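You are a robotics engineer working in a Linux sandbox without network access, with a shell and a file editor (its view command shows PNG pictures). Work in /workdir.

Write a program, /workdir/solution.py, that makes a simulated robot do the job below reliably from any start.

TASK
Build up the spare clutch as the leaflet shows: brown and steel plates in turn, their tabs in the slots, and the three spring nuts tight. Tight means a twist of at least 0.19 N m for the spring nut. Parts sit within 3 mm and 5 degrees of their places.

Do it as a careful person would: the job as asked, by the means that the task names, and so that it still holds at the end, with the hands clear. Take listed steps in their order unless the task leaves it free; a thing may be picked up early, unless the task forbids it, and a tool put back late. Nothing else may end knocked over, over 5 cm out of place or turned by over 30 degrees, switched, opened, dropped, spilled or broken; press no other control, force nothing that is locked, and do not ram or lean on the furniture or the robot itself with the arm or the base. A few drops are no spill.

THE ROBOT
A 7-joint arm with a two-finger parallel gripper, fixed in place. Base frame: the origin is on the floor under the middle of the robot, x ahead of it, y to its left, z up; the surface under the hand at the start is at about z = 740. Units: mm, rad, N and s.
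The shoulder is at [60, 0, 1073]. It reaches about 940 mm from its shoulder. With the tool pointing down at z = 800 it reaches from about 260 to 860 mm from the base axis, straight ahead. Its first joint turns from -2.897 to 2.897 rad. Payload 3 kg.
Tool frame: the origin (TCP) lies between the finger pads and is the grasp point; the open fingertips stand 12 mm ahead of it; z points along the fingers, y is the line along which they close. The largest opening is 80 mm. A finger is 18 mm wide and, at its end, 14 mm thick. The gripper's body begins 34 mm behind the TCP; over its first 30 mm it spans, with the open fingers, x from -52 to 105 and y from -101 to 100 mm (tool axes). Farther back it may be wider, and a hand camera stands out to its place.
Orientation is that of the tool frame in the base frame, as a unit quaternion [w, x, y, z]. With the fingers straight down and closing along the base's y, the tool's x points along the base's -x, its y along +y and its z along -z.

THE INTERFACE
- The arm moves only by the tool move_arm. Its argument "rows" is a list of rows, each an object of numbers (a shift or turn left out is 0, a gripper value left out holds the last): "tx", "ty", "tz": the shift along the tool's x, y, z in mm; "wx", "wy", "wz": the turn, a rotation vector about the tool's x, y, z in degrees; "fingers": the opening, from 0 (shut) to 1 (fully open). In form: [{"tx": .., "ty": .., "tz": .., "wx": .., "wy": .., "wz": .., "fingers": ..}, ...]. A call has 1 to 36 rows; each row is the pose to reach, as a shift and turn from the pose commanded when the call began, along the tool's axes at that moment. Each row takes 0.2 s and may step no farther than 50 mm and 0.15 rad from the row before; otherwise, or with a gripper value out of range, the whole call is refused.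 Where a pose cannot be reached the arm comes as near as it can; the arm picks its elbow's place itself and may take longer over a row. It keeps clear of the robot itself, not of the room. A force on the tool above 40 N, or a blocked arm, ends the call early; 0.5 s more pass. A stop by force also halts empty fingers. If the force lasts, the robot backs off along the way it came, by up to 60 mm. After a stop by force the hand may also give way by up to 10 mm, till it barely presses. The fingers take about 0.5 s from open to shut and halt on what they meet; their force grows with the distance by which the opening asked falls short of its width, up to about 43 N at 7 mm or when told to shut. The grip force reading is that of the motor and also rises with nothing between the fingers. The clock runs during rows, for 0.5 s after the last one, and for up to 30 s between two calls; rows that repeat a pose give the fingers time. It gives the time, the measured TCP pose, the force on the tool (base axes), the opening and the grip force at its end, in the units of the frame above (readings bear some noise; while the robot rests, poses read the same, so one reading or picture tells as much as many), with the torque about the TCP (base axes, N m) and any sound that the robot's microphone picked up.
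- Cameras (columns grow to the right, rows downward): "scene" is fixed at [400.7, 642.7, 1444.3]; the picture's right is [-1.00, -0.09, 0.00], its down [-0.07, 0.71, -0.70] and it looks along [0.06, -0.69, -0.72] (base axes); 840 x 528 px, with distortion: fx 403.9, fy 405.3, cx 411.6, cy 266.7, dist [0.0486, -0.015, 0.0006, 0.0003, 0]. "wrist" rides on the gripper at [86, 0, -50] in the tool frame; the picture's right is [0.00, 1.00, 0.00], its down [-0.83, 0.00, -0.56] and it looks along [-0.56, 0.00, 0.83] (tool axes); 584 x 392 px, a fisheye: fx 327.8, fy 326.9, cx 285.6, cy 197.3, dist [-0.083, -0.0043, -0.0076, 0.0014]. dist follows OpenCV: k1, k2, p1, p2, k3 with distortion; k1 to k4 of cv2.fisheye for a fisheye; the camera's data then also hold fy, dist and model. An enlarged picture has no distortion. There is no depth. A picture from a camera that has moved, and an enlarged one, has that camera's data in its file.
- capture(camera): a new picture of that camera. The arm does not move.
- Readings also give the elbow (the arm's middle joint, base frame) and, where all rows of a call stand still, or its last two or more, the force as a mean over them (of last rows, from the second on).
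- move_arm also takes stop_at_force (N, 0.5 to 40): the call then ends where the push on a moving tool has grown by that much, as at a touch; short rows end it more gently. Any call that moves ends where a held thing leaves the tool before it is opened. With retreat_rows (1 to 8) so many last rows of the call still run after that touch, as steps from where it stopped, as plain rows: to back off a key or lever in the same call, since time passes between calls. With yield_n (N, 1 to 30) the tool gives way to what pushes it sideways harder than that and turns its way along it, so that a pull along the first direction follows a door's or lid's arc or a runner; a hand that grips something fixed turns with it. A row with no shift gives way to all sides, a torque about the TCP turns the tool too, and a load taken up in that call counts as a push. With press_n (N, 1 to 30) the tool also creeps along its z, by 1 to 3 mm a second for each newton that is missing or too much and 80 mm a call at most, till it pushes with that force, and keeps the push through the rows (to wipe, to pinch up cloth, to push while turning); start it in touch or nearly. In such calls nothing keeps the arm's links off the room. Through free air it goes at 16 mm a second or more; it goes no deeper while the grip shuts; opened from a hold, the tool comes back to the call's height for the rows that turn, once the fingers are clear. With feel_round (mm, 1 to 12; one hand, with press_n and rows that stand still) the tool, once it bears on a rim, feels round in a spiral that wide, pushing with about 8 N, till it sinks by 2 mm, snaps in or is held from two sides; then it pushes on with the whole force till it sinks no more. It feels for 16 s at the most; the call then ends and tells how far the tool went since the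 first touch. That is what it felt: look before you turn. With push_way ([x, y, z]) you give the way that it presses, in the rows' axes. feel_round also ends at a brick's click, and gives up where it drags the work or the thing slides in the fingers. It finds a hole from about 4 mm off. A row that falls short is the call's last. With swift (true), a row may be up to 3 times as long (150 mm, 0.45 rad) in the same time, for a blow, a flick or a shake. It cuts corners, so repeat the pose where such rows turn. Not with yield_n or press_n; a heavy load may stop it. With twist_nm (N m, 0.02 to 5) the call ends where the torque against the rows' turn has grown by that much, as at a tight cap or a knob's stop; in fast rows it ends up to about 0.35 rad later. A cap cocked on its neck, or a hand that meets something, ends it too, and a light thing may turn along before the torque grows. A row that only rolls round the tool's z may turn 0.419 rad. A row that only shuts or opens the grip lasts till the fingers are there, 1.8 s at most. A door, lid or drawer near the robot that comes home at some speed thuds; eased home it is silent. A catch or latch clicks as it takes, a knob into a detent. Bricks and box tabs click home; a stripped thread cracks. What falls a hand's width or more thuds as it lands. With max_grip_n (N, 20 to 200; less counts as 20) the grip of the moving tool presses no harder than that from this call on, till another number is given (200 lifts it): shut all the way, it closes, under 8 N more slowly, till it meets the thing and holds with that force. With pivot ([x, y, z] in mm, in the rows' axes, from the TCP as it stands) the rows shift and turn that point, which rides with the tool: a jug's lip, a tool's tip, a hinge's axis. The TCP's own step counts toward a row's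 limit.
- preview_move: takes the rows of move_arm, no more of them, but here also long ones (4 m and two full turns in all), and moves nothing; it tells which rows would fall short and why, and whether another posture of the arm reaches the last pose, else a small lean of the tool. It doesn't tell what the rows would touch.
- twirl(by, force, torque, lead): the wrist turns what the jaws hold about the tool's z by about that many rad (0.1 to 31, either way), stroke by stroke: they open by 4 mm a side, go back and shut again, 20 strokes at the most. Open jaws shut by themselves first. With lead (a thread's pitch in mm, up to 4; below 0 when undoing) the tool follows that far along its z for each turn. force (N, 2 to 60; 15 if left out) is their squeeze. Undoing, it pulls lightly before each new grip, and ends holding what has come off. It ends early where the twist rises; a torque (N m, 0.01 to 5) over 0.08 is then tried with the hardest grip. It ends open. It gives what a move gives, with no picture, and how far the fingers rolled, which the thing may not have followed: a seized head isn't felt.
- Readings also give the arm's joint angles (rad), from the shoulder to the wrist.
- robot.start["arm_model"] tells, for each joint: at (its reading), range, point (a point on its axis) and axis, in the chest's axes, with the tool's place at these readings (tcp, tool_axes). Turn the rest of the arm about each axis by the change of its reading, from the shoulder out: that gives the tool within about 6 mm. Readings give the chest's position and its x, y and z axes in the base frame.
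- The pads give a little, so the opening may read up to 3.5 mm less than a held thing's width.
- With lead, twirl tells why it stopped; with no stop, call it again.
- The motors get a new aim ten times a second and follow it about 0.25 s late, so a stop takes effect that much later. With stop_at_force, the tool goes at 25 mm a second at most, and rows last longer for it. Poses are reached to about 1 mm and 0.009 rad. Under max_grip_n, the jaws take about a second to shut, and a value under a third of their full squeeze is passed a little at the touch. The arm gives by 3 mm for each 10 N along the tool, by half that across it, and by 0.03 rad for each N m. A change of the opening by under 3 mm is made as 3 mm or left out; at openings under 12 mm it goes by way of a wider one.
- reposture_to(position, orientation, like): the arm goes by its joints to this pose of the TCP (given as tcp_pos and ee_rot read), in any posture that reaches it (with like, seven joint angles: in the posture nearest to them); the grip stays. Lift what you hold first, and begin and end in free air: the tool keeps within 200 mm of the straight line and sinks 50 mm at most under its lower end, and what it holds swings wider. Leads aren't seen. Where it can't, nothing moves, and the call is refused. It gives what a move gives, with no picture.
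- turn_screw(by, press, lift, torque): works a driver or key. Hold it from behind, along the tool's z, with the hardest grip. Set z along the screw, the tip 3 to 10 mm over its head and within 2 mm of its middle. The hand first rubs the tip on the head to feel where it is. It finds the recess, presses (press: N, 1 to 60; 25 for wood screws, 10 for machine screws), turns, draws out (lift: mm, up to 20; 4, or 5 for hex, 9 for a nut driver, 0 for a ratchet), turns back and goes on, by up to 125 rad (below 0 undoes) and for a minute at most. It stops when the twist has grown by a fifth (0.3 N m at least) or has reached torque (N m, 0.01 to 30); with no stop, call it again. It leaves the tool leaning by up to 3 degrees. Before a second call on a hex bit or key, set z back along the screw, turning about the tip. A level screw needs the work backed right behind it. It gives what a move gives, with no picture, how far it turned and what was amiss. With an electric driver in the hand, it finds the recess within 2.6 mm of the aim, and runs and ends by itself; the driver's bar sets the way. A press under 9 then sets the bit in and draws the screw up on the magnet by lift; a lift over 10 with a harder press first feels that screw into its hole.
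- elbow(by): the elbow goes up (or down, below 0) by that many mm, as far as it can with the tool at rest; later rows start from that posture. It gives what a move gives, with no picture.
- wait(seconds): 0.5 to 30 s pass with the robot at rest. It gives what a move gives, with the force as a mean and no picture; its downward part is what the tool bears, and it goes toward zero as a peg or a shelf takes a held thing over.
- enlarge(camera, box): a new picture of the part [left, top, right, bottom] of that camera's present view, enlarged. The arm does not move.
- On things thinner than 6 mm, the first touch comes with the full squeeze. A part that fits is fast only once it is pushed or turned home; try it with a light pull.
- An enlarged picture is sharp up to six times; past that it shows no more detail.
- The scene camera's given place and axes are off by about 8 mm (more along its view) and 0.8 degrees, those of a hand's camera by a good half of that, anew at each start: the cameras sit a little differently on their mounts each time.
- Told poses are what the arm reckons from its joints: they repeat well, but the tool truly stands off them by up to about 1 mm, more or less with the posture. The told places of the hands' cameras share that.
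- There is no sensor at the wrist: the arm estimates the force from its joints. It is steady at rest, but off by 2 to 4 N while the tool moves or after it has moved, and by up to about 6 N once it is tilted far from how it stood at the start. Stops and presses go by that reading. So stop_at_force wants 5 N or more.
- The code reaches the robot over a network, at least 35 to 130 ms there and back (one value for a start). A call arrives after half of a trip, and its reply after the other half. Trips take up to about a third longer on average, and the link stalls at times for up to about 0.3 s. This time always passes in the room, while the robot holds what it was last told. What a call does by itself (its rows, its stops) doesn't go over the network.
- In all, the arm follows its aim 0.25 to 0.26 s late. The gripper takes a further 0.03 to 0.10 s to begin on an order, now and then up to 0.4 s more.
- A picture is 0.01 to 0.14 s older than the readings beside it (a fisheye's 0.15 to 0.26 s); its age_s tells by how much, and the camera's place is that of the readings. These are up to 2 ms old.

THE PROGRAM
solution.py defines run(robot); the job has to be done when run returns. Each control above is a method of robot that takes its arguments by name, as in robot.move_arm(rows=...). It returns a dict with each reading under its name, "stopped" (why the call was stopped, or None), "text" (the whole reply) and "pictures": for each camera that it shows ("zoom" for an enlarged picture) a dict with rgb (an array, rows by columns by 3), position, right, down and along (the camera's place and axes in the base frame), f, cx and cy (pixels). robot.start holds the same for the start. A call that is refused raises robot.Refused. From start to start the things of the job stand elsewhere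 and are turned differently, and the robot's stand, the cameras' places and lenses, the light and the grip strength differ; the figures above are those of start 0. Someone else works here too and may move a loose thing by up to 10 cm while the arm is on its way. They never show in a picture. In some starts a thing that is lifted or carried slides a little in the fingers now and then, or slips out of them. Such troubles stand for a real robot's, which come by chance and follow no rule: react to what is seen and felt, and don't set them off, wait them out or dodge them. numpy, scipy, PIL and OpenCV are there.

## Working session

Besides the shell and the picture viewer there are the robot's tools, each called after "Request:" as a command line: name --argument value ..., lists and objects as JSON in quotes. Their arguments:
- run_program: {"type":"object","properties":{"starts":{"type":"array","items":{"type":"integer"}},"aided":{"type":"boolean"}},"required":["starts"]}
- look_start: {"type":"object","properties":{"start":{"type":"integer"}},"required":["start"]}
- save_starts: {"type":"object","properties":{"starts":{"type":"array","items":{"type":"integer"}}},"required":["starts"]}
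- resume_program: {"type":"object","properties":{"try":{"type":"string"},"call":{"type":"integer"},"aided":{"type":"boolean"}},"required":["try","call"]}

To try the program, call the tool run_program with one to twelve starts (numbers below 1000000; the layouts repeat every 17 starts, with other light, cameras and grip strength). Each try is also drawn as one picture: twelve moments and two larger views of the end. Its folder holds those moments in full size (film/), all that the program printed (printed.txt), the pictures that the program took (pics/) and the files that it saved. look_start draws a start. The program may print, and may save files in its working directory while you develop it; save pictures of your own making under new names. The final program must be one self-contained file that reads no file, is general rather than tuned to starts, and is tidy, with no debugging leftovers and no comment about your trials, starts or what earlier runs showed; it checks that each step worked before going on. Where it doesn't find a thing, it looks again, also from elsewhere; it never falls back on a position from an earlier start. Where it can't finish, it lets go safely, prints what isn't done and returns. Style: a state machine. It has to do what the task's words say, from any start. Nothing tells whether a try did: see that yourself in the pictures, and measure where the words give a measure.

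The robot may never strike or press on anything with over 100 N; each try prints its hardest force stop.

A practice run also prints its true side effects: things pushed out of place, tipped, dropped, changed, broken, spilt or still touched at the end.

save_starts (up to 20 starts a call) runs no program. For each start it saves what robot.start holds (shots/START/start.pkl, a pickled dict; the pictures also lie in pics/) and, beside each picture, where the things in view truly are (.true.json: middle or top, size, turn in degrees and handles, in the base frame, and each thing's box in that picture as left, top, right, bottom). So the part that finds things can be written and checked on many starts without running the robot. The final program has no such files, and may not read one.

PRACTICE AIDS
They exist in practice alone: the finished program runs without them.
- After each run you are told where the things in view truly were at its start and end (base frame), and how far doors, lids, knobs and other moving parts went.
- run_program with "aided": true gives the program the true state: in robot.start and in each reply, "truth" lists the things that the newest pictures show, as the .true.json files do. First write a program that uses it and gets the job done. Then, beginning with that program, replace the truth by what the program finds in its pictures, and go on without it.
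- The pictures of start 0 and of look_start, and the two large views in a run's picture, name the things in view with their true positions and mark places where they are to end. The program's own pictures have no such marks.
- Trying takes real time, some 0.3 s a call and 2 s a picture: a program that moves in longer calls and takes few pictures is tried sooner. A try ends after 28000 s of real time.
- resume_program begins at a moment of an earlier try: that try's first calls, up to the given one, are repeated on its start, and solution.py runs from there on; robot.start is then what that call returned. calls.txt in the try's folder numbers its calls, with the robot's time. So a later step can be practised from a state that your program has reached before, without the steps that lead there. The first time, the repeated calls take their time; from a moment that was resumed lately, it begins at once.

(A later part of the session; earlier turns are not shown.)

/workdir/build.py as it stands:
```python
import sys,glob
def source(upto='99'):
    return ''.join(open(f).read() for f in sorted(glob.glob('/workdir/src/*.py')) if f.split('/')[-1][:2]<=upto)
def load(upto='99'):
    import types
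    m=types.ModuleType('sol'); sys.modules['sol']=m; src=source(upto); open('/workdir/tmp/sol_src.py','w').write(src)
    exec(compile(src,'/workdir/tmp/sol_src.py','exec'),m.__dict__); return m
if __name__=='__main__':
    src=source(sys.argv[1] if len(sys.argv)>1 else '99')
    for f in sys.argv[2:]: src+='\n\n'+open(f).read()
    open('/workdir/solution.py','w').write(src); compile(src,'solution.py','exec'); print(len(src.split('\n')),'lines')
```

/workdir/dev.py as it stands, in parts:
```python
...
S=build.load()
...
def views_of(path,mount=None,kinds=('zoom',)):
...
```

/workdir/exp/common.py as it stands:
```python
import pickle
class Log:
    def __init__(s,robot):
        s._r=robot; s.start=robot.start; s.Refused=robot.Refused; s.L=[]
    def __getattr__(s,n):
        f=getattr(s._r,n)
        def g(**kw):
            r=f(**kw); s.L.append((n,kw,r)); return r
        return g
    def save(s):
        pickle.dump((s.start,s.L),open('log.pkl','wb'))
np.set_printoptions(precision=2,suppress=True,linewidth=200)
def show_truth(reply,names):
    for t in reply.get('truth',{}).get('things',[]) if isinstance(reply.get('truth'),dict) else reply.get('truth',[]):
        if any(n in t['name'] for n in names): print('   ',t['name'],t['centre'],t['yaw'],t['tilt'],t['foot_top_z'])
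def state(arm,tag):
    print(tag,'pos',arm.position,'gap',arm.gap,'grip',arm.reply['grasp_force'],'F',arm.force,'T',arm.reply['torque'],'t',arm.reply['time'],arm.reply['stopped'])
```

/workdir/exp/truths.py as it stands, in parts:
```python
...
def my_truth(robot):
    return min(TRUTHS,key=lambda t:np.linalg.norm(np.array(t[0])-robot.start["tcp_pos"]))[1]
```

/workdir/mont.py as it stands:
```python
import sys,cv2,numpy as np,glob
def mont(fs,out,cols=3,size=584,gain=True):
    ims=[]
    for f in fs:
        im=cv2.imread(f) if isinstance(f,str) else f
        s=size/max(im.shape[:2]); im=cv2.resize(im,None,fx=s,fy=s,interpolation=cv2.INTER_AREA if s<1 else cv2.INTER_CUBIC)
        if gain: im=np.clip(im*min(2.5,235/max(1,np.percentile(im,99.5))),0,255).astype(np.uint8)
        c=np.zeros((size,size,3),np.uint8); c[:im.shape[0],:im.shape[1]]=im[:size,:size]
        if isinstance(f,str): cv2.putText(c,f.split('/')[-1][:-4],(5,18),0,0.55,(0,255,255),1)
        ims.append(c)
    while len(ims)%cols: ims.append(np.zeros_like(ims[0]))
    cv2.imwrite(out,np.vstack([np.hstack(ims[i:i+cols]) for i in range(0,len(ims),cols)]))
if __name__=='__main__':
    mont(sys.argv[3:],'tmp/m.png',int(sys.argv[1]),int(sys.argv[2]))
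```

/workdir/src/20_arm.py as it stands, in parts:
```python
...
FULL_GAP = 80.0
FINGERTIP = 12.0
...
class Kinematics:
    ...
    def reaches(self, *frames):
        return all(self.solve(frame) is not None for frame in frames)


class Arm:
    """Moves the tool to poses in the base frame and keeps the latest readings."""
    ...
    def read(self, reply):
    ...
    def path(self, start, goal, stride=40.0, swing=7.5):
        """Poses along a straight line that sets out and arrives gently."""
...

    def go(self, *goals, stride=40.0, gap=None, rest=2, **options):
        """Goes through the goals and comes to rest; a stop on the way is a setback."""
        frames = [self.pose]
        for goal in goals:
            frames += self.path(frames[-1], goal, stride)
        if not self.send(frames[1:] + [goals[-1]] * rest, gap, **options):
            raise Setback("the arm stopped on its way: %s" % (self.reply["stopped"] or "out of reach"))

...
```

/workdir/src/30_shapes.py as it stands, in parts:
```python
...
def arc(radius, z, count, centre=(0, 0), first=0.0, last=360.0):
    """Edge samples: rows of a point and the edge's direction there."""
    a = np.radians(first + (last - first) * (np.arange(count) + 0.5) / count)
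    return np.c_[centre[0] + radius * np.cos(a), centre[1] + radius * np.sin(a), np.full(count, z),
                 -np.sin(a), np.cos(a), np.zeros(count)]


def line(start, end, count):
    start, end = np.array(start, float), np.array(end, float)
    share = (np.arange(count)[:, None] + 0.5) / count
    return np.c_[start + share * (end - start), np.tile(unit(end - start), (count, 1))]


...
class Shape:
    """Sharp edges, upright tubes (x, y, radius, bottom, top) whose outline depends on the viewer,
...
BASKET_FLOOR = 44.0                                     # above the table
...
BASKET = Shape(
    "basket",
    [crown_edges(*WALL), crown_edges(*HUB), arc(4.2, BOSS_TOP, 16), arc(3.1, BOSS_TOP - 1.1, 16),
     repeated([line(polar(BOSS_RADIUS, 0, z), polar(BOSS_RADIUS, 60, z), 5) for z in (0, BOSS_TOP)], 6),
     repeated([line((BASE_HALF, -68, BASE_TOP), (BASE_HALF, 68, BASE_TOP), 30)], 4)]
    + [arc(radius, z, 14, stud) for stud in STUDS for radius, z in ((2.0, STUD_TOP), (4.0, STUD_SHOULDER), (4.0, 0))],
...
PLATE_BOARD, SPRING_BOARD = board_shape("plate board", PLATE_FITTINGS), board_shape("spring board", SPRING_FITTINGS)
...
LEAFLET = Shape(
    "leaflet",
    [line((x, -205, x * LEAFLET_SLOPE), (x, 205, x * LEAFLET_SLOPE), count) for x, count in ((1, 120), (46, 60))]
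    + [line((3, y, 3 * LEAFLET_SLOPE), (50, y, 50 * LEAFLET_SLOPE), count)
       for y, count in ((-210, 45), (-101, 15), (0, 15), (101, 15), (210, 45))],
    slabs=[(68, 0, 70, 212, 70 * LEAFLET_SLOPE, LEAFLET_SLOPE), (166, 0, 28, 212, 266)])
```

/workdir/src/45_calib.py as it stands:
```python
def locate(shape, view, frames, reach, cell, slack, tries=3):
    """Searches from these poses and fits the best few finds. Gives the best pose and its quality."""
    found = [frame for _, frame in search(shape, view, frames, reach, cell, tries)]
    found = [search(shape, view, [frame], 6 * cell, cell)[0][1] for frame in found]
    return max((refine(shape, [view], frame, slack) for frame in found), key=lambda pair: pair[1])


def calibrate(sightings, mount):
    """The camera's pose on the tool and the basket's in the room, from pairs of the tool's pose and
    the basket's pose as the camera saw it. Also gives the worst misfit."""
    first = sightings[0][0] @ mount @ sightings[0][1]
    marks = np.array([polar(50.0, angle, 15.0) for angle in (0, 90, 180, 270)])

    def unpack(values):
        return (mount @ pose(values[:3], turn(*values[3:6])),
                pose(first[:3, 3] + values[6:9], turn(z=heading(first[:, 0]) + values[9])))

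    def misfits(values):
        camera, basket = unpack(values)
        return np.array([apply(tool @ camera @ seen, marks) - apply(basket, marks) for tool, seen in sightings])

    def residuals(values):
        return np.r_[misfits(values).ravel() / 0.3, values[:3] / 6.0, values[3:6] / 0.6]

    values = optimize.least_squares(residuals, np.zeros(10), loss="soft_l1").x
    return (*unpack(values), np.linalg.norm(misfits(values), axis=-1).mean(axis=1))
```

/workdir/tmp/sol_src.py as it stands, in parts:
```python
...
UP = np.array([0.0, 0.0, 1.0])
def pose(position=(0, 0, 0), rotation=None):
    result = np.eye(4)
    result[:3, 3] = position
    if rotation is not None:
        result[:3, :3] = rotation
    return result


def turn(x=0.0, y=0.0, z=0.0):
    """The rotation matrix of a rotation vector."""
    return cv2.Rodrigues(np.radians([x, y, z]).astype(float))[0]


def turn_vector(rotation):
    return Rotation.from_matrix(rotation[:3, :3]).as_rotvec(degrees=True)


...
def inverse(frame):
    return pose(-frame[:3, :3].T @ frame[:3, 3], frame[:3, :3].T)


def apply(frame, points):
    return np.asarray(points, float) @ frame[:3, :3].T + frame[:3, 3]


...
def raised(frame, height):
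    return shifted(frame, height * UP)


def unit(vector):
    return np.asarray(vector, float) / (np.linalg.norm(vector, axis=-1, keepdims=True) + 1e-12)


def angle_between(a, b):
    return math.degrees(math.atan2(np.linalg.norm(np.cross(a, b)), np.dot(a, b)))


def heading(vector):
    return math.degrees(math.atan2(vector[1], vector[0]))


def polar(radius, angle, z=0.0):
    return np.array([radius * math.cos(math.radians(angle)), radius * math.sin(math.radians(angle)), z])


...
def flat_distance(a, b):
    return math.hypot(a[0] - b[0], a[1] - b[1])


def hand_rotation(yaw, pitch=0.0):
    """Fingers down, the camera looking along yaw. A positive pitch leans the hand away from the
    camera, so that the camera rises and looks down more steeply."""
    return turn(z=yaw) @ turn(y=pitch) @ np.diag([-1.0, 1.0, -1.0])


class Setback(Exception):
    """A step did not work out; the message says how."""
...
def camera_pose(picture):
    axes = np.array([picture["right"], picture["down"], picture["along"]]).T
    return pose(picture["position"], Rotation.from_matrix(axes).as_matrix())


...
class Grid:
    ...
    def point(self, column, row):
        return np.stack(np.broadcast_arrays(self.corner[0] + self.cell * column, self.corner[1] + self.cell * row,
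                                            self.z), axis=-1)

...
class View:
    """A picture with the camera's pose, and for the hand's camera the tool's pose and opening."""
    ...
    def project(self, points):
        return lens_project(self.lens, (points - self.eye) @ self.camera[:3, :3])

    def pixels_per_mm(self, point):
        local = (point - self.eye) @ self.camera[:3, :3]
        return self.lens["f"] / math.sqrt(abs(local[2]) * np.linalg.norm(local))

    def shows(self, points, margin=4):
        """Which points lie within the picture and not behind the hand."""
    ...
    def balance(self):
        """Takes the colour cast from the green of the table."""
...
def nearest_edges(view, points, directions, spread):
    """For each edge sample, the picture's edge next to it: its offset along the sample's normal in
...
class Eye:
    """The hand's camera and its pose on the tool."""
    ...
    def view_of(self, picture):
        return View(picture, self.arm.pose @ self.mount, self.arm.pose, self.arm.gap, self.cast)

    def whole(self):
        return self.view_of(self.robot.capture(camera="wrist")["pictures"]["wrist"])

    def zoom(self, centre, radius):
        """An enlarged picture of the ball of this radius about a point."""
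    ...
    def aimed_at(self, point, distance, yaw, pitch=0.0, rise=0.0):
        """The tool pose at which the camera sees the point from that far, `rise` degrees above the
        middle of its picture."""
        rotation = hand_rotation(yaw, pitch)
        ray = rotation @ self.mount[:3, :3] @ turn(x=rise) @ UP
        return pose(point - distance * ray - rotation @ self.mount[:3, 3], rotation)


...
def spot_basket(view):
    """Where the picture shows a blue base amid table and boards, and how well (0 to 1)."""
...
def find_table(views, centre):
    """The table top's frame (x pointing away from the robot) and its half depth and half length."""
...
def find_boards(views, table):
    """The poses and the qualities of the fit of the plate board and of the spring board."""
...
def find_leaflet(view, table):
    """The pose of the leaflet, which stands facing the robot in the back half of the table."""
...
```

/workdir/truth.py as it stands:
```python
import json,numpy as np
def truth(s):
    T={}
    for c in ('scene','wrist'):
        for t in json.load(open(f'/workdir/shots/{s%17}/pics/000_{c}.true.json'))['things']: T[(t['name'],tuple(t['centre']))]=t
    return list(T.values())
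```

View /workdir/tmp/m.png

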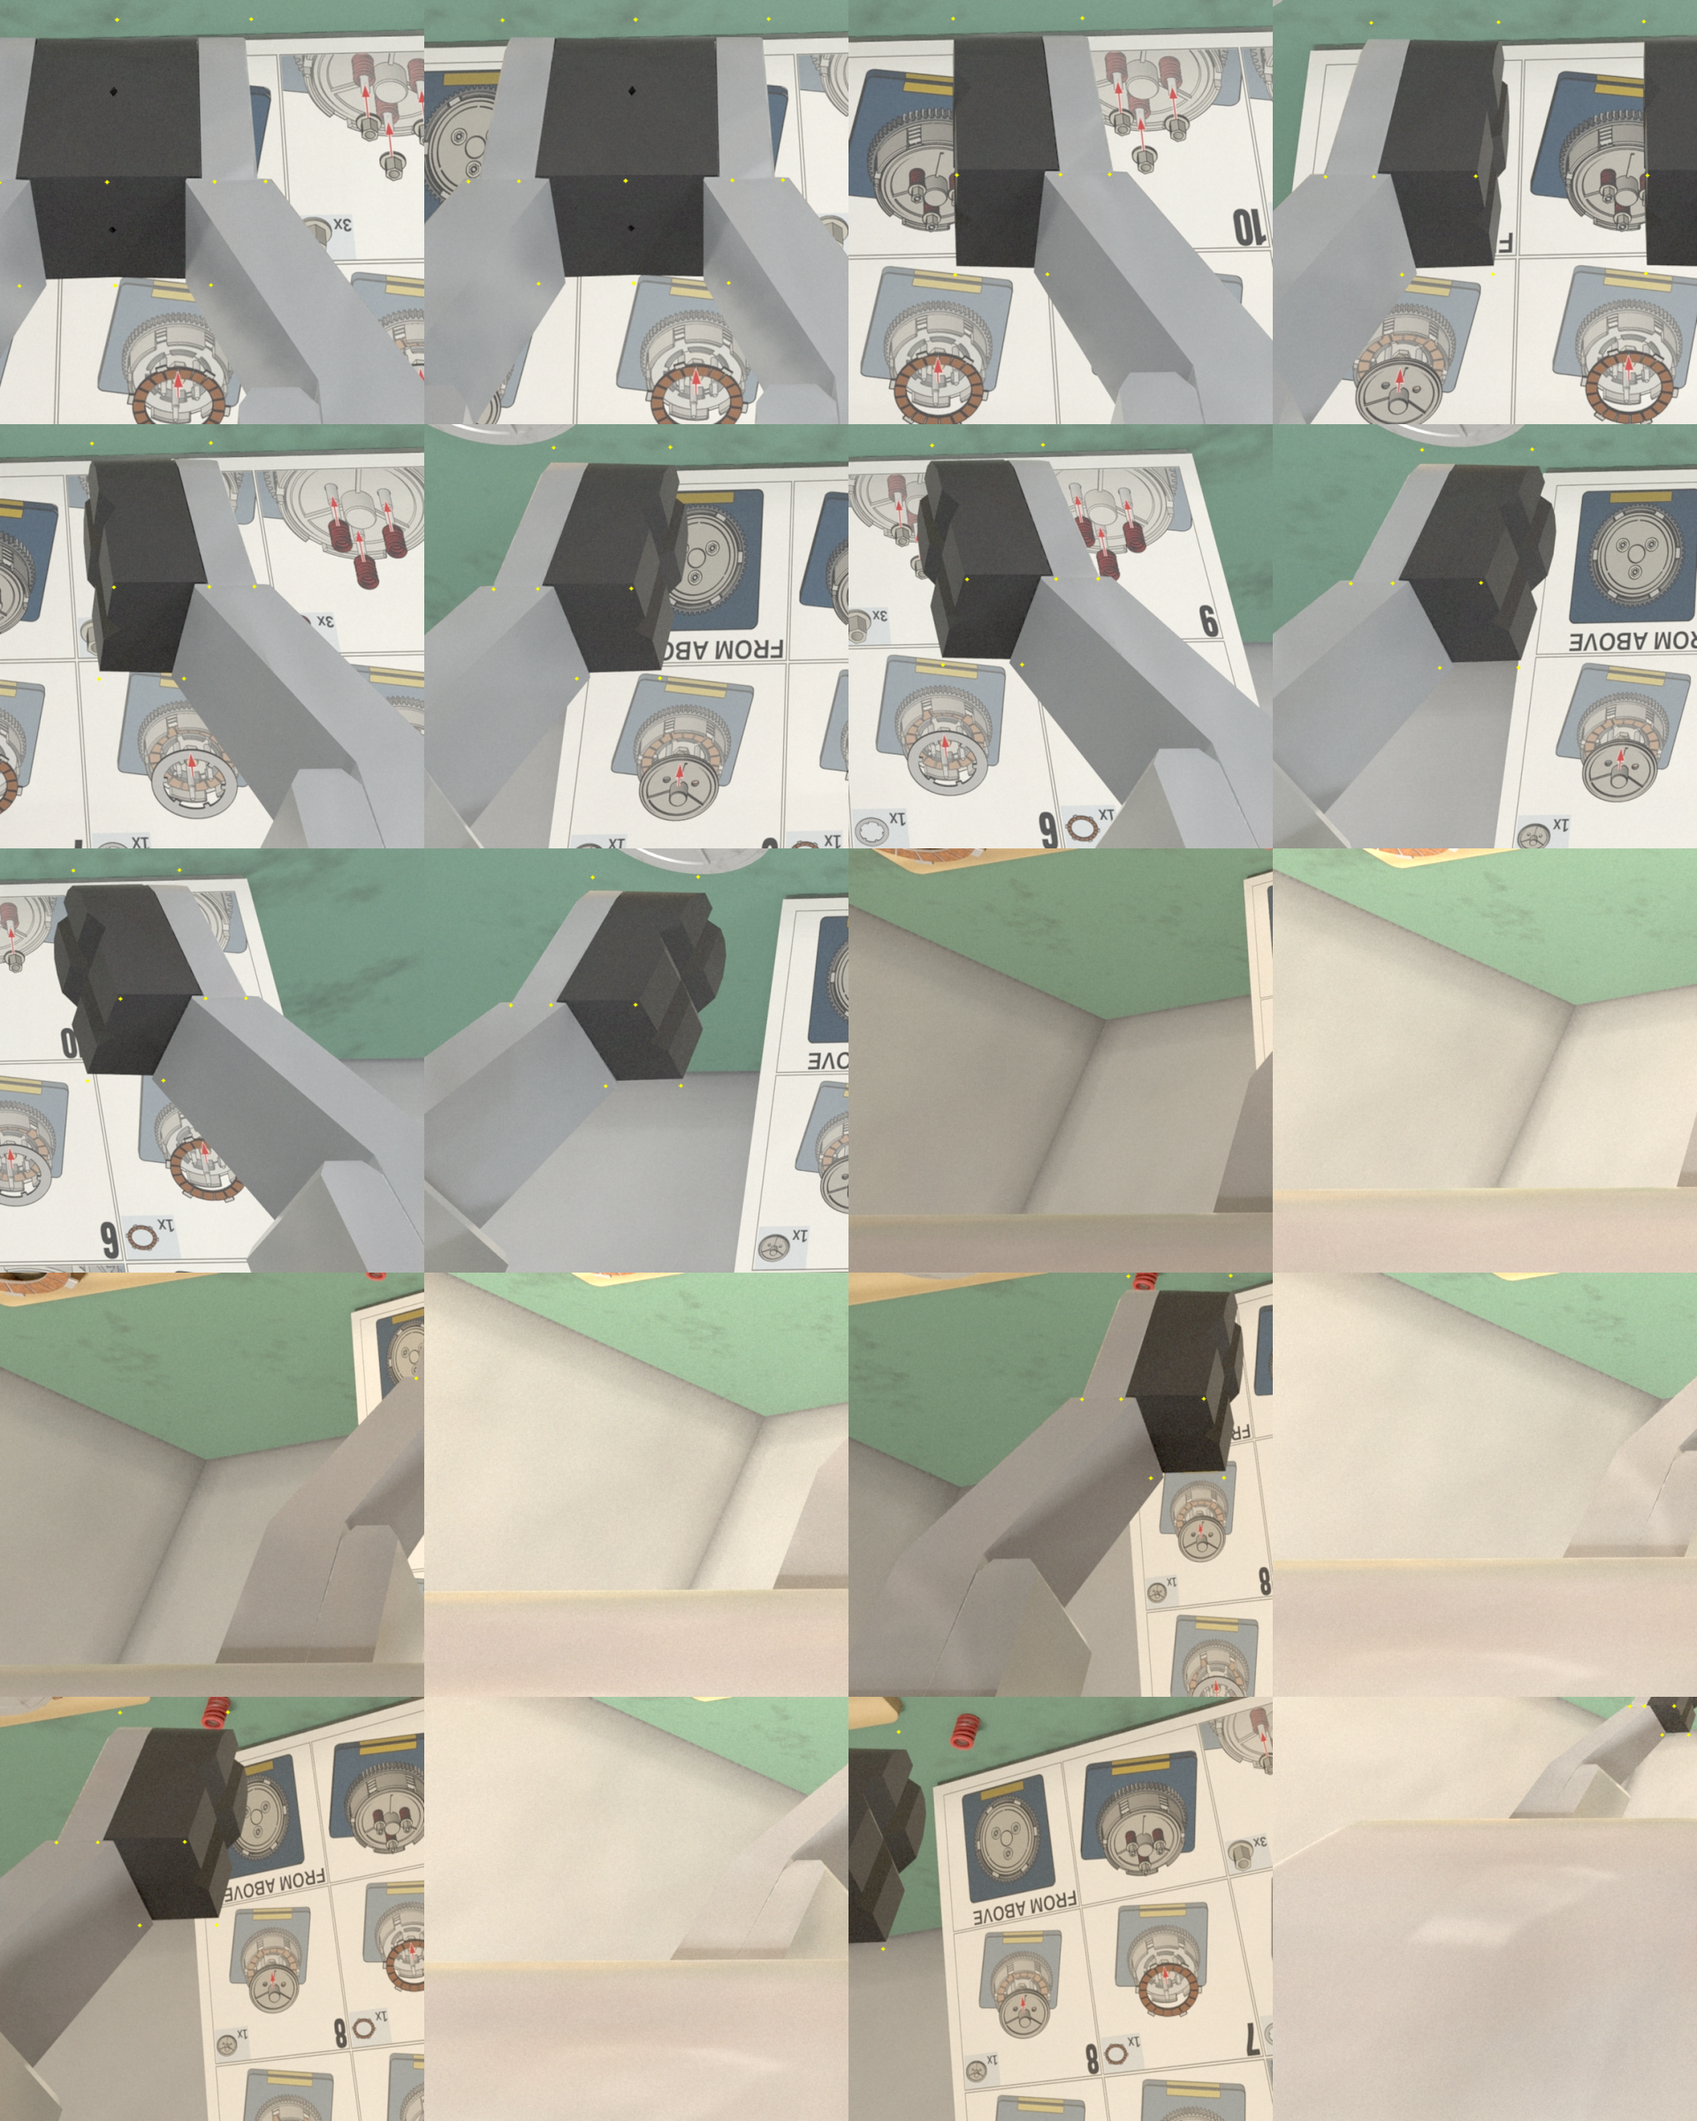

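```bash
cd /workdir; cat > pfit.py <<'EOF'
from dev import *
from scipy.optimize import least_squares
def pfit(edges_of,p0,views,frames,sig,spreads=(1.0,0.6,0.4,0.25,0.15,0.15),verbose=True):
    """edges_of(p,view,frame)-> (N,6) world edges. Fit p."""
    p=np.array(p0,float)
    for sp in spreads:
        obs=[]
        for v,F in zip(views,frames):
            e=edges_of(p,v,F); ok=v.shows(e[:,:3]) if v.tool is None or getattr(edges_of,'hand',True) else np.ones(len(e),bool)
            if ok.sum()<3: obs.append(None); continue
            off,mer,nrm=S.nearest_edges(v,e[ok,:3],e[ok,3:],max(1,sp*v.pixels_per_mm(e[0,:3])))
            obs.append((ok,v.project(e[ok,:3])+nrm*off[:,None],nrm,mer))
        def res(q):
            r=[(q-p0)/sig]
            for v,F,o in zip(views,frames,obs):
                if o is None: continue
                e=edges_of(q,v,F); r.append(((v.project(e[o[0],:3])-o[1])*o[2]).sum(1)*np.sqrt(o[3]))
            return np.concatenate(r)
        p=least_squares(res,p,loss='soft_l1').x
        if verbose: print(sp,p,'merit %.2f'%np.mean(np.concatenate([o[3] for o in obs if o])))
    return p
EOF
cat > t2.py <<'EOF'
from pfit import *
def finger(p,gap):
    L=S.line
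    e=np.vstack([L((8.5,2,p[0]),(8.5,12,p[0]),12),L((9,p[1],-5),(9,p[2],8.5),16),L((9,1.5,p[3]),(9,7.5,p[3]),8),L((p[4],1.5,-5.6),(p[4],7,-5.6),8),
      L((-7,p[5],-5.6),(8,p[5],-5.6),12),L((9,p[6],-5),(9,p[7],8.5),16)])
    e[:,1]+=gap/2
    return np.vstack([e,e*(1,-1,1,1,-1,1)])
p0=np.array([10,8.8,8.8,-5.6,-8,7.6,14,13.3])
for s in (0,4):
    M=np.load(f'tmp/mount{s}.npy')
    st,V,_=views_of(f'runs/007_start{s}/log.pkl',M); V=V[16:] if s==0 else [V[20],V[22]]
    T=[v.tool for v in V]
    for v in V: v.tool=None
    def E(p,v,F):
        e=finger(p[:8],v.gap); return np.c_[S.apply(F,e[:,:3]+(0,p[8],0)),e[:,3:]@F[:3,:3].T]
    p=pfit(E,np.r_[p0,0],V,T,np.r_[np.ones(8),0.5 if s==0 else 0.01])
    if s==0:
        for v,F in zip(V,T): print(v.gap,pfit(E,p,[v],[F],np.r_[np.ones(8),0.001],(0.3,0.2,0.15),False))
EOF
python3 t2.py
```

```text
1.0 [10.08  9.15  9.19 -5.47 -8.31  8.04 14.19 13.99  0.02] merit 0.87
0.6 [10.07  9.23  9.27 -5.46 -8.31  8.1  14.25 14.08  0.03] merit 0.83
0.4 [10.06  9.26  9.31 -5.46 -8.31  8.11 14.25 14.12  0.04] merit 0.80
0.25 [10.05  9.27  9.31 -5.46 -8.31  8.11 14.25 14.12  0.04] merit 0.77
0.15 [10.05  9.26  9.3  -5.46 -8.31  8.11 14.25 14.12  0.04] merit 0.72
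0.15 [10.05  9.26  9.29 -5.46 -8.31  8.11 14.25 14.12  0.04] merit 0.72
0.0 [10.1   9.25  9.19 -5.48 -8.38  8.13 14.32 14.16  0.04]
0.0 [10.11  9.41  9.17 -5.47 -8.36  8.21 14.27 14.11  0.04]
16.0 [ 9.96  9.27  9.27 -5.45 -8.27  8.07 14.34 14.15  0.04]
16.0 [ 9.98  9.29  9.34 -5.45 -8.27  8.09 14.27 14.22  0.04]
40.0 [ 9.91  9.43  9.42 -5.46 -8.3   8.12 14.3  14.01  0.04]
40.0 [10.04  9.24  9.32 -5.43 -8.26  8.14 14.25 14.21  0.04]
60.2 [10.05  9.32  9.29 -5.46 -8.28  8.06 14.17 13.94  0.04]
60.2 [10.04  9.11  9.17 -5.44 -8.33  8.07 14.11 14.07  0.04]
80.0 [10.08  9.41  9.35 -5.47 -8.28  8.17 14.18 14.    0.04]
80.0 [10.06  9.21  9.24 -5.43 -8.27  8.19 14.18 14.14  0.04]
1.0 [ 9.9   9.09  9.16 -5.53 -8.29  8.03 14.14 13.99 -0.  ] merit 0.90
0.6 [ 9.89  9.09  9.17 -5.52 -8.29  8.03 14.1  14.07 -0.  ] merit 0.95
0.4 [ 9.89  9.09  9.17 -5.52 -8.29  8.03 14.1  14.06 -0.  ] merit 0.94
0.25 [ 9.89  9.09  9.17 -5.52 -8.29  8.03 14.1  14.06 -0.  ] merit 0.93
0.15 [ 9.89  9.09  9.17 -5.52 -8.29  8.03 14.1  14.06 -0.  ] merit 0.89
0.15 [ 9.89  9.09  9.17 -5.52 -8.29  8.03 14.1  14.06 -0.  ] merit 0.89
```

```bash
cd /workdir; python3 - <<'EOF'
s=open('src/30_shapes.py').read()
s=s.rstrip('\n')+'''


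def fingers_shape(gap):
    """The edges that the hand's camera sees of the fingertips, in the tool's frame."""
    edges = np.vstack([line((8.5, 2, 10), (8.5, 12, 10), 12), line((9, 9.25, -5), (9, 9.25, 8.5), 16),
                       line((9, 1.5, -5.48), (9, 7.5, -5.48), 8), line((-8.3, 1.5, -5.6), (-8.3, 7, -5.6), 8),
                       line((-7, 8.1, -5.6), (8, 8.1, -5.6), 12), line((9, 14.2, -5), (9, 14.1, 8.5), 16)])
    edges[:, 1] += gap / 2
    return Shape("fingers", [edges, edges * (1, -1, 1, 1, -1, 1)])


class Thing:
    """A shape at a pose."""

    def __init__(self, shape, frame):
        self.shape, self.frame = shape, frame

    @property
    def position(self):
        return self.frame[:3, 3]

    @property
    def axis(self):
        return self.frame[:3, 2]

    def skin(self, every=1):
        return apply(self.frame, self.shape.skin[::every])


'''
open('src/30_shapes.py','w').write(s)
s=open('src/45_calib.py').read()
i=s.index('def calibrate')
s=s[:i]+'''def calibrate(sightings, fingers, mount):
    """The camera's pose on the tool and the basket's pose in the room. `fingers` is the tool's pose as
    the camera saw it, `sightings` are pairs of a tool pose and the basket's pose as the camera saw it
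    from there. Also gives each sighting's misfit."""
    first = sightings[0][0] @ mount @ sightings[0][1]
    marks = np.array([polar(50.0, angle, 15.0) for angle in (0, 90, 180, 270)])
    tips = np.array([(5.0, 49.0, -2.0), (5.0, -49.0, -2.0)])

    def unpack(values):
        return (mount @ pose(values[:3], turn(*values[3:6])),
                pose(first[:3, 3] + values[6:9], turn(z=heading(first[:, 0]) + values[9])))

    def misfits(values):
        camera, basket = unpack(values)
        return np.array([apply(tool @ camera @ seen, marks) - apply(basket, marks) for tool, seen in sightings])

    def residuals(values):
        misfit = misfits(values)
        offsets = misfit.mean(axis=1, keepdims=True)
        return np.r_[offsets.ravel() / 0.35, (misfit - offsets).ravel() / 0.25, values[:3] / 6.0, values[3:6] / 0.6,
                     (apply(unpack(values)[0] @ fingers, tips) - tips).ravel() / 0.1]

    values = optimize.least_squares(residuals, np.zeros(10), loss="soft_l1").x
    return (*unpack(values), np.linalg.norm(misfits(values), axis=-1).mean(axis=1))


'''
open('src/45_calib.py','w').write(s)
EOF
cat > src/55_terrain.py <<'EOF'
# ----------------------------------------------------------------------------------------------
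# Keeping the hand clear
# ----------------------------------------------------------------------------------------------

def box_points(low, high, spacing):
    """Points on the faces of a box."""
    axes = [np.linspace(a, b, math.ceil((b - a) / spacing) + 1) for a, b in zip(low, high)]
    points = np.stack(np.meshgrid(*axes), axis=-1).reshape(-1, 3)
    return points[((points == low) | (points == high)).any(axis=1)]


def finger_points():
    """One finger, with y counted from its pad."""
    points = np.vstack([box_points((-9, 0, -6), (9, 14.2, FINGERTIP), 2.0), box_points((-9, 0, -34), (9, 14.2, -6), 3.5)])
    flare = np.clip(-6.0 - points[:, 2], 0.0, 19.0) / 19.0
    return points * np.c_[1 + flare / 6, 1 + flare * 0.85, np.ones(len(points))]


def body_points():
    """The hand's body, its fittings, the camera and the wrist, all with some mm to spare."""
    camera = box_points((-18, -20, -33), (18, 20, 3), 5.0) @ turn(y=-34).T + (85, 0, -56)
    wrist = [arc(radius, z, count)[:, :3] for radius, count, levels in ((50, 40, range(-100, -165, -8)),
                                                                        (100, 60, range(-150, -300, -12)))
             for z in levels]
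    return np.vstack([box_points((-23, -104, -45), (23, 104, -31), 4.0), box_points((-32, -104, -105), (32, 104, -45), 7.0),
                      box_points((-56, -20, -83), (-28, 20, -40), 4.0), box_points((28, -16, -96), (85, 16, -66), 6.0),
                      camera] + wrist)


FINGER_POINTS, BODY_POINTS = finger_points(), body_points()


def hand_points(gap, narrow=None):
    """The hand with its fingers at this opening, or at all openings from `narrow` to it."""
    gaps = [gap] if narrow is None else [gap, narrow]
    return np.vstack([(FINGER_POINTS + (0, value / 2, 0)) * (1, side, 1) for value in gaps for side in (1, -1)]
                     + [BODY_POINTS])


class Terrain:
    """The height of everything over the table, walls included, in cells of a millimetre. Whatever is
    above it can rise straight up."""

    MARGINS = (0, 1, 2, 4, 8, 16)

    def __init__(self, table, half, things):
        self.frame = table @ pose((-half[0] - 250, -half[1] - 20, 0))
        heights = np.full((int(2 * half[0]) + 270, int(2 * half[1]) + 40), 3000, np.float32)
        heights[:-20, 20:-20] = table[2, 3]
        self.layers = [heights]
        for thing in things:
            points = thing.skin()
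            np.maximum.at(heights, self.cells(points), points[:, 2].astype(np.float32))
        for step in np.diff(self.MARGINS):
            disc = np.uint8(np.hypot(*np.mgrid[-step:step + 1, -step:step + 1]) < step + 0.3)
            self.layers.append(cv2.dilate(self.layers[-1], disc))

    def cells(self, points):
        local = np.rint((points - self.frame[:3, 3]) @ self.frame[:3, :2]).astype(int)
        return tuple(np.moveaxis(np.clip(local, 0, np.array(self.layers[0].shape) - 1), -1, 0))

    def height(self, points, margin=0):
        """The highest thing within the margin of each point."""
        return self.layers[self.MARGINS.index(margin)][self.cells(np.asarray(points))]

    def buries(self, points):
        return points[..., 2] < self.height(points) - 0.8

    def room(self, points, above=0.6):
        """How far these points could all move sideways without touching anything; -1 if they do touch."""
        cells, room = self.cells(points), -1
        for margin, layer in zip(self.MARGINS, self.layers):
            if (points[:, 2] < layer[cells] + above).any():
                break
            room = margin
        return room

    def in_sight(self, eye, points):
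        """The share of the points that nothing hides from the eye."""
        rays = points[:, None] + unit(eye - points)[:, None] * np.arange(2.0, 130.0, 2.0)[:, None]
        return 1.0 - self.buries(rays).any(axis=1).mean()


EOF
cat > src/60_bench.py <<'EOF'
# ----------------------------------------------------------------------------------------------
# The bench: what is known of it, and moving and looking about on it
# ----------------------------------------------------------------------------------------------

CRUISE = 150.0          # the tool's height over the table on its way from place to place


class Bench:
    def __init__(self, robot):
        self.robot = robot
        self.arm = Arm(robot)
        self.eye = Eye(robot, self.arm)
        self.reaches, self.bearing = self.arm.kinematics.reaches, self.arm.kinematics.bearing
        self.table, self.half = None, None
        self.basket = self.leaflet = self.plate_board = self.spring_board = None
        self.loose = []         # the parts that lie about, and the nut driver
        self.fitted = []        # the parts in the basket, with their poses in its frame
        self.held = None        # the part in the hand, with its pose in the tool's frame

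    def things(self):
        fitted = [Thing(part.shape, self.basket.frame @ part.frame) for part in self.fitted]
        return [self.basket, self.leaflet, self.plate_board, self.spring_board] + self.loose + fitted

    def terrain(self, *without):
        return Terrain(self.table, self.half, [thing for thing in self.things() if thing not in without])

    def carried_points(self):
        points = hand_points(self.arm.gap)
        return points if self.held is None else np.vstack([points, self.held.skin(5)])

    def travel(self, goal, gap=None):
        """Goes to a pose from above. Where the leaflet or a wall is in the way, it keeps to the front."""
        terrain, points = self.terrain(), self.carried_points()
        level = max(self.table[2, 3] + CRUISE, min(self.arm.position[2], goal[2, 3]))
        ends = [raised(frame, max(0.0, level - frame[2, 3])) for frame in (self.arm.pose, goal)]
        aside = []
        for frame in ends:
            x, y, _ = local = apply(inverse(self.table), frame[:3, 3])
            inner = np.array([min(x, -110.0), np.clip(y, 260 - self.half[1], self.half[1] - 260), local[2]])
            aside.append(pose(apply(self.table, inner), frame[:3, :3]))
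        for route in (ends, [ends[0], *aside, ends[1]]):
            frames = [frame for a, b in zip(route, route[1:]) for frame in self.arm.path(a, b, 25.0, 5.0)]
            if all(terrain.room(apply(frame, points), 3.0) >= 0 for frame in frames):
                break
        self.arm.go(*route, goal, gap=gap)

    def viewpoint(self, point, distance, slant, yaw=None, avoid=(), target=None):
        """A tool pose from which the camera sees the point from about that far, looking `slant` degrees
        off the vertical, near this yaw and well apart from the camera places to avoid."""
        terrain = self.terrain(target)
        hand = self.carried_points()
        spots = point + np.array([polar(5.0, angle) for angle in (0, 90, 180, 270)])
        yaw = self.bearing(point) if yaw is None else yaw
        options = []
        for swing, extra, stretch in itertools.product(range(-150, 181, 30), (0, 12, 24), (1.0, 1.25, 1.5)):
            rise = np.clip(34.0 - slant - extra, -6.0, 12.0)
            frame = self.eye.aimed_at(point, distance * stretch, yaw + swing, 34.0 - slant - extra - rise, rise)
            eye = apply(frame, self.eye.mount[:3, 3])
            sameness = sum(max(0.0, 36.0 - angle_between(eye - point, other - point)) for other in avoid)
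            options.append((abs(swing) / 60 + extra / 8 + 8 * (stretch - 1) + sameness / 4, frame, eye))
        best = (np.inf, None)
        for cost, frame, eye in sorted(options, key=lambda option: option[0]):
            if cost < best[0] and terrain.room(apply(frame, hand), 12.0) >= 8:
                cost += 12 * (1 - terrain.in_sight(eye, spots))
                if cost < best[0] and self.reaches(frame):
                    best = (cost, frame)
        if best[1] is None:
            raise Setback("there is no place to look from")
        return best[1]

    def look(self, point, radius, distance=150.0, slant=25.0, **options):
        """Goes where the camera sees the point well, and takes an enlarged picture."""
        self.travel(self.viewpoint(point, distance, slant, **options))
        return self.eye.zoom(point, radius)


def first_sight(bench):
    """Roughly where the basket stands: from the first pictures, else from new ones with the hand turned."""
    robot, arm, eye = bench.robot, bench.arm, bench.eye
    scene, wrist = (robot.start["pictures"][camera] for camera in ("scene", "wrist"))
    views = [View(scene, camera_pose(scene)), eye.view_of(wrist)]
    for swing in (0, 60, -60, 120, None):
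        for view in views:
            view.balance()
        score, centre = max((spot_basket(view) for view in views), key=lambda pair: pair[0])
        if score > 0.12:
            return centre
        if swing is not None:
            arm.go(pose(arm.position, hand_rotation(bench.bearing(arm.position) + swing)))
            scene = robot.capture(camera="scene")["pictures"]["scene"]
            views = [View(scene, camera_pose(scene)), eye.whole()]
    raise Setback("the basket is not to be seen")


def sight_fingers(bench):
    """The tool's pose as the camera sees it."""
    arm, eye = bench.arm, bench.eye
    view = eye.zoom(apply(arm.pose, (0, 0, 2)), 62.0)
    view.tool = None
    frames = [raised(arm.pose, height) for height in (-6, -3, 0, 3, 6)]
    frame, quality = locate(fingers_shape(arm.gap), view, frames, 12, 0.4, (3, 3, 3, 0.5, 0.5, 0.5))
    if quality < 0.55:
        raise Setback("the fingers are not to be made out")
    return inverse(view.camera) @ frame


def calibrate_eye(bench, centre):
    """Finds the basket and the camera's true place on the hand, from several sides of the basket."""
    arm, eye = bench.arm, bench.eye
    bearing, aim = bench.bearing(centre), centre + 10 * UP
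    arm.go(raised(arm.pose, max(0.0, 1000 - arm.position[2])), eye.aimed_at(aim, 300, bearing, 5, 8), gap=FULL_GAP)
    view = eye.whole()
    view.balance()
    eye.cast = view.cast
    score, centre = spot_basket(view)
    if score < 0.08:
        raise Setback("the basket is not where it seemed to be")
    aim, fingers = centre + 10 * UP, sight_fingers(bench)
    frames, sightings = [pose(centre, turn(z=yaw)) for yaw in range(0, 360, 3)], []
    for swing, pitch in ((0, 5), (-80, 15), (0, -15), (80, 15), (40, 0), (-40, 0)):
        goal = eye.aimed_at(aim, 210, bearing + swing, pitch, 8)
        if len(sightings) < 4 and bench.reaches(goal):
            arm.go(goal)
            view = eye.zoom(aim, 95)
            frame, quality = locate(BASKET, view, frames, 30, 1.0, (5, 5, 5, 1, 1, 3), 4)
            if quality > 0.55:
                frames = [pose(frame[:3, 3], turn(z=heading(frame[:, 0])))]
                sightings.append((arm.pose, inverse(view.camera) @ frame))
    if len(sightings) < 3:
        raise Setback("the basket is not to be made out")
    mount, frame, misfits = calibrate(sightings, fingers, eye.mount)
    print('calib', mount[:3, 3], turn_vector(inverse(eye.mount) @ mount), frame[:3, 3], heading(frame[:, 0]), misfits)  # DEV
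    if misfits.max() > 2.0:
        raise Setback("the basket was not in the same place in all pictures")
    eye.mount, bench.basket = mount, Thing(BASKET, frame)


def map_bench(bench):
    """Finds the table, the boards and the leaflet from high above."""
    arm, eye, basket = bench.arm, bench.eye, bench.basket.position
    floor = basket - BASKET_FLOOR * UP
    bearing, reach = bench.bearing(basket), flat_distance(basket, arm.kinematics.shoulder)
    views = []
    for swing in (0, 27, -27):
        place = polar(0.8 * reach, bearing + swing, floor[2] + 320) + arm.kinematics.shoulder * (1, 1, 0)
        arm.go(pose(place, hand_rotation(bearing + 0.5 * swing, 0 if swing == 0 else 12)))
        views.append(eye.whole())
    bench.table, bench.half = find_table(views, floor)
    (plates, plates_quality), (springs, springs_quality) = find_boards(views, bench.table)
    leaflet, leaflet_quality = find_leaflet(views[0], bench.table)
    print('map', bench.half, plates[:3, 3], plates_quality, springs[:3, 3], springs_quality, leaflet[:3, 3], leaflet_quality)  # DEV
    if min(plates_quality, springs_quality, leaflet_quality) < 0.5:
        raise Setback("the boards or the leaflet are not to be made out")
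    bench.plate_board, bench.spring_board = Thing(PLATE_BOARD, plates), Thing(SPRING_BOARD, springs)
    bench.leaflet = Thing(LEAFLET, leaflet)


EOF
cat > exp/c2.py <<'EOF'
def run(robot):
    robot=Log(robot); T=my_truth(robot); V={}
    try:
        bench=Bench(robot); arm,eye=bench.arm,bench.eye
        calibrate_eye(bench,first_sight(bench)); map_bench(bench)
        c=bench.spring_board.position; V['survey']=[]
        for i,x in enumerate((-175,0,175)):
            for y in (175,0,-175)[::1 if i%2==0 else -1]:
                p=c+bench.table[:3,:3]@(x,y,0)
                p[2]=max(p[2],bench.terrain().height(p))
                try: V['survey'].append(bench.look(p,125,270,5))
                except Setback as e: print(x,y,e)
        V['parts']=[]
        for name,c,yaw,tilt in T:
            c=np.array(c); big='plate' in name
            if ('board' in name or 'leaf' in name or 'basket' in name or 'driver' in name or 'steel' in name) or flat_distance(c,bench.spring_board.position)>330: continue
            vs=[]
            for k in range(2):
                vs.append(bench.look(c,75 if big else 24,200 if big else 150,20 if big else 28,avoid=[v.eye for v in vs]))
            V['parts'].append((name,c,yaw,tilt,vs))
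    finally:
        def pack(v): return dict(pic=dict(v.lens,rgb=v.rgb.astype(np.uint8)),camera=v.camera,tool=v.tool,gap=v.gap,cast=v.cast)
        D=dict(mount=eye.mount,table=bench.table,half=bench.half,things={t.shape.name:t.frame for t in bench.things()},survey=[pack(v) for v in V['survey']],parts=[p[:4]+([pack(v) for v in p[4]],) for p in V['parts']])
        pickle.dump(D,open('data.pkl','wb'))
EOF
python3 - <<'EOF'
s=open('/workdir/src/20_arm.py').read()
s=s.replace("def go(self, *goals, stride=40.0, gap=None, rest=2,","def go(self, *goals, stride=40.0, gap=None, rest=3,")
open('/workdir/src/20_arm.py','w').write(s)
EOF
python3 build.py 60 exp/common.py exp/truths.py exp/c2.py
```

```text
1176 lines
```

Request:
run_program --starts '[8]' --aided true

```text
start 8: the program ran to its end; ended at 173 s after 71 calls; force stops 0; side effects: none; picture: runs/016_start8/film.png
truly, at the start (base frame, mm): clutch basket middle [502.0, 514.0, 785.0], turned -44.0 degrees; brown friction plate middle [257.0, 558.0, 758.0], turned -53.0 degrees; steel clutch plate middle [169.0, 674.0, 758.0], turned -53.0 degrees; brown friction plate middle [285.0, 763.0, 758.0], turned -53.0 degrees; steel clutch plate middle [373.0, 647.0, 758.0], turned -53.0 degrees; brown friction plate middle [765.0, 280.0, 766.0], turned -43.0 degrees; clutch pusher middle [683.0, 500.0, 747.0], turned -39.0 degrees; pressure plate middle [797.0, 212.0, 761.0], turned -153.0 degrees; red clutch spring middle [715.0, 144.0, 758.0], turned -140.0 degrees; red clutch spring middle [579.0, 407.0, 758.0], turned -81.0 degrees; red clutch spring middle [445.0, 296.0, 747.0], turned -134.0 degrees; spring nut middle [488.0, 258.0, 754.0], turned -72.0 degrees; spring nut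 middle [479.0, 327.0, 747.0], turned 36.0 degrees; spring nut middle [659.0, 380.0, 754.0], turned 106.0 degrees; clutch plate board middle [271.0, 661.0, 748.0], turned -53.0 degrees
truly, at the end (base frame, mm): clutch basket middle [502.0, 514.0, 785.0], turned -44.0 degrees; brown friction plate middle [257.0, 558.0, 758.0], turned -53.0 degrees; steel clutch plate middle [169.0, 674.0, 758.0], turned -53.0 degrees; brown friction plate middle [285.0, 763.0, 758.0], turned -53.0 degrees; steel clutch plate middle [373.0, 647.0, 758.0], turned -53.0 degrees; brown friction plate middle [765.0, 280.0, 766.0], turned -43.0 degrees; clutch pusher middle [683.0, 500.0, 747.0], turned -39.0 degrees; pressure plate middle [797.0, 212.0, 761.0], turned -153.0 degrees; red clutch spring middle [715.0, 144.0, 758.0], turned -140.0 degrees; red clutch spring middle [579.0, 407.0, 758.0], turned -81.0 degrees; red clutch spring middle [445.0, 296.0, 747.0], turned -134.0 degrees; spring nut middle [488.0, 258.0, 754.0], turned -72.0 degrees; spring nut middle [479.0, 327.0, 747.0], turned 36.0 degrees; spring nut middle [659.0, 380.0, 754.0], turned 106.0 degrees; clutch spring board middle [659.0, 277.0, 750.0], turned -43.0 degrees; yellow nut driver middle [603.0, 167.0, 764.0], turned -43.0 degrees
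calib [ 91.75  -3.01 -48.57] [-0.34  0.04  0.05] [501.8  514.53 784.03] 135.5969986979959 [0.34 0.18 0.12 0.51]
map [338.06 590.65] [271.26 659.47 748.85] 0.7552688417613257 [657.9  276.11 748.75] 0.7437534787806324 [663.28 561.33 740.31] 0.825294858228809
```

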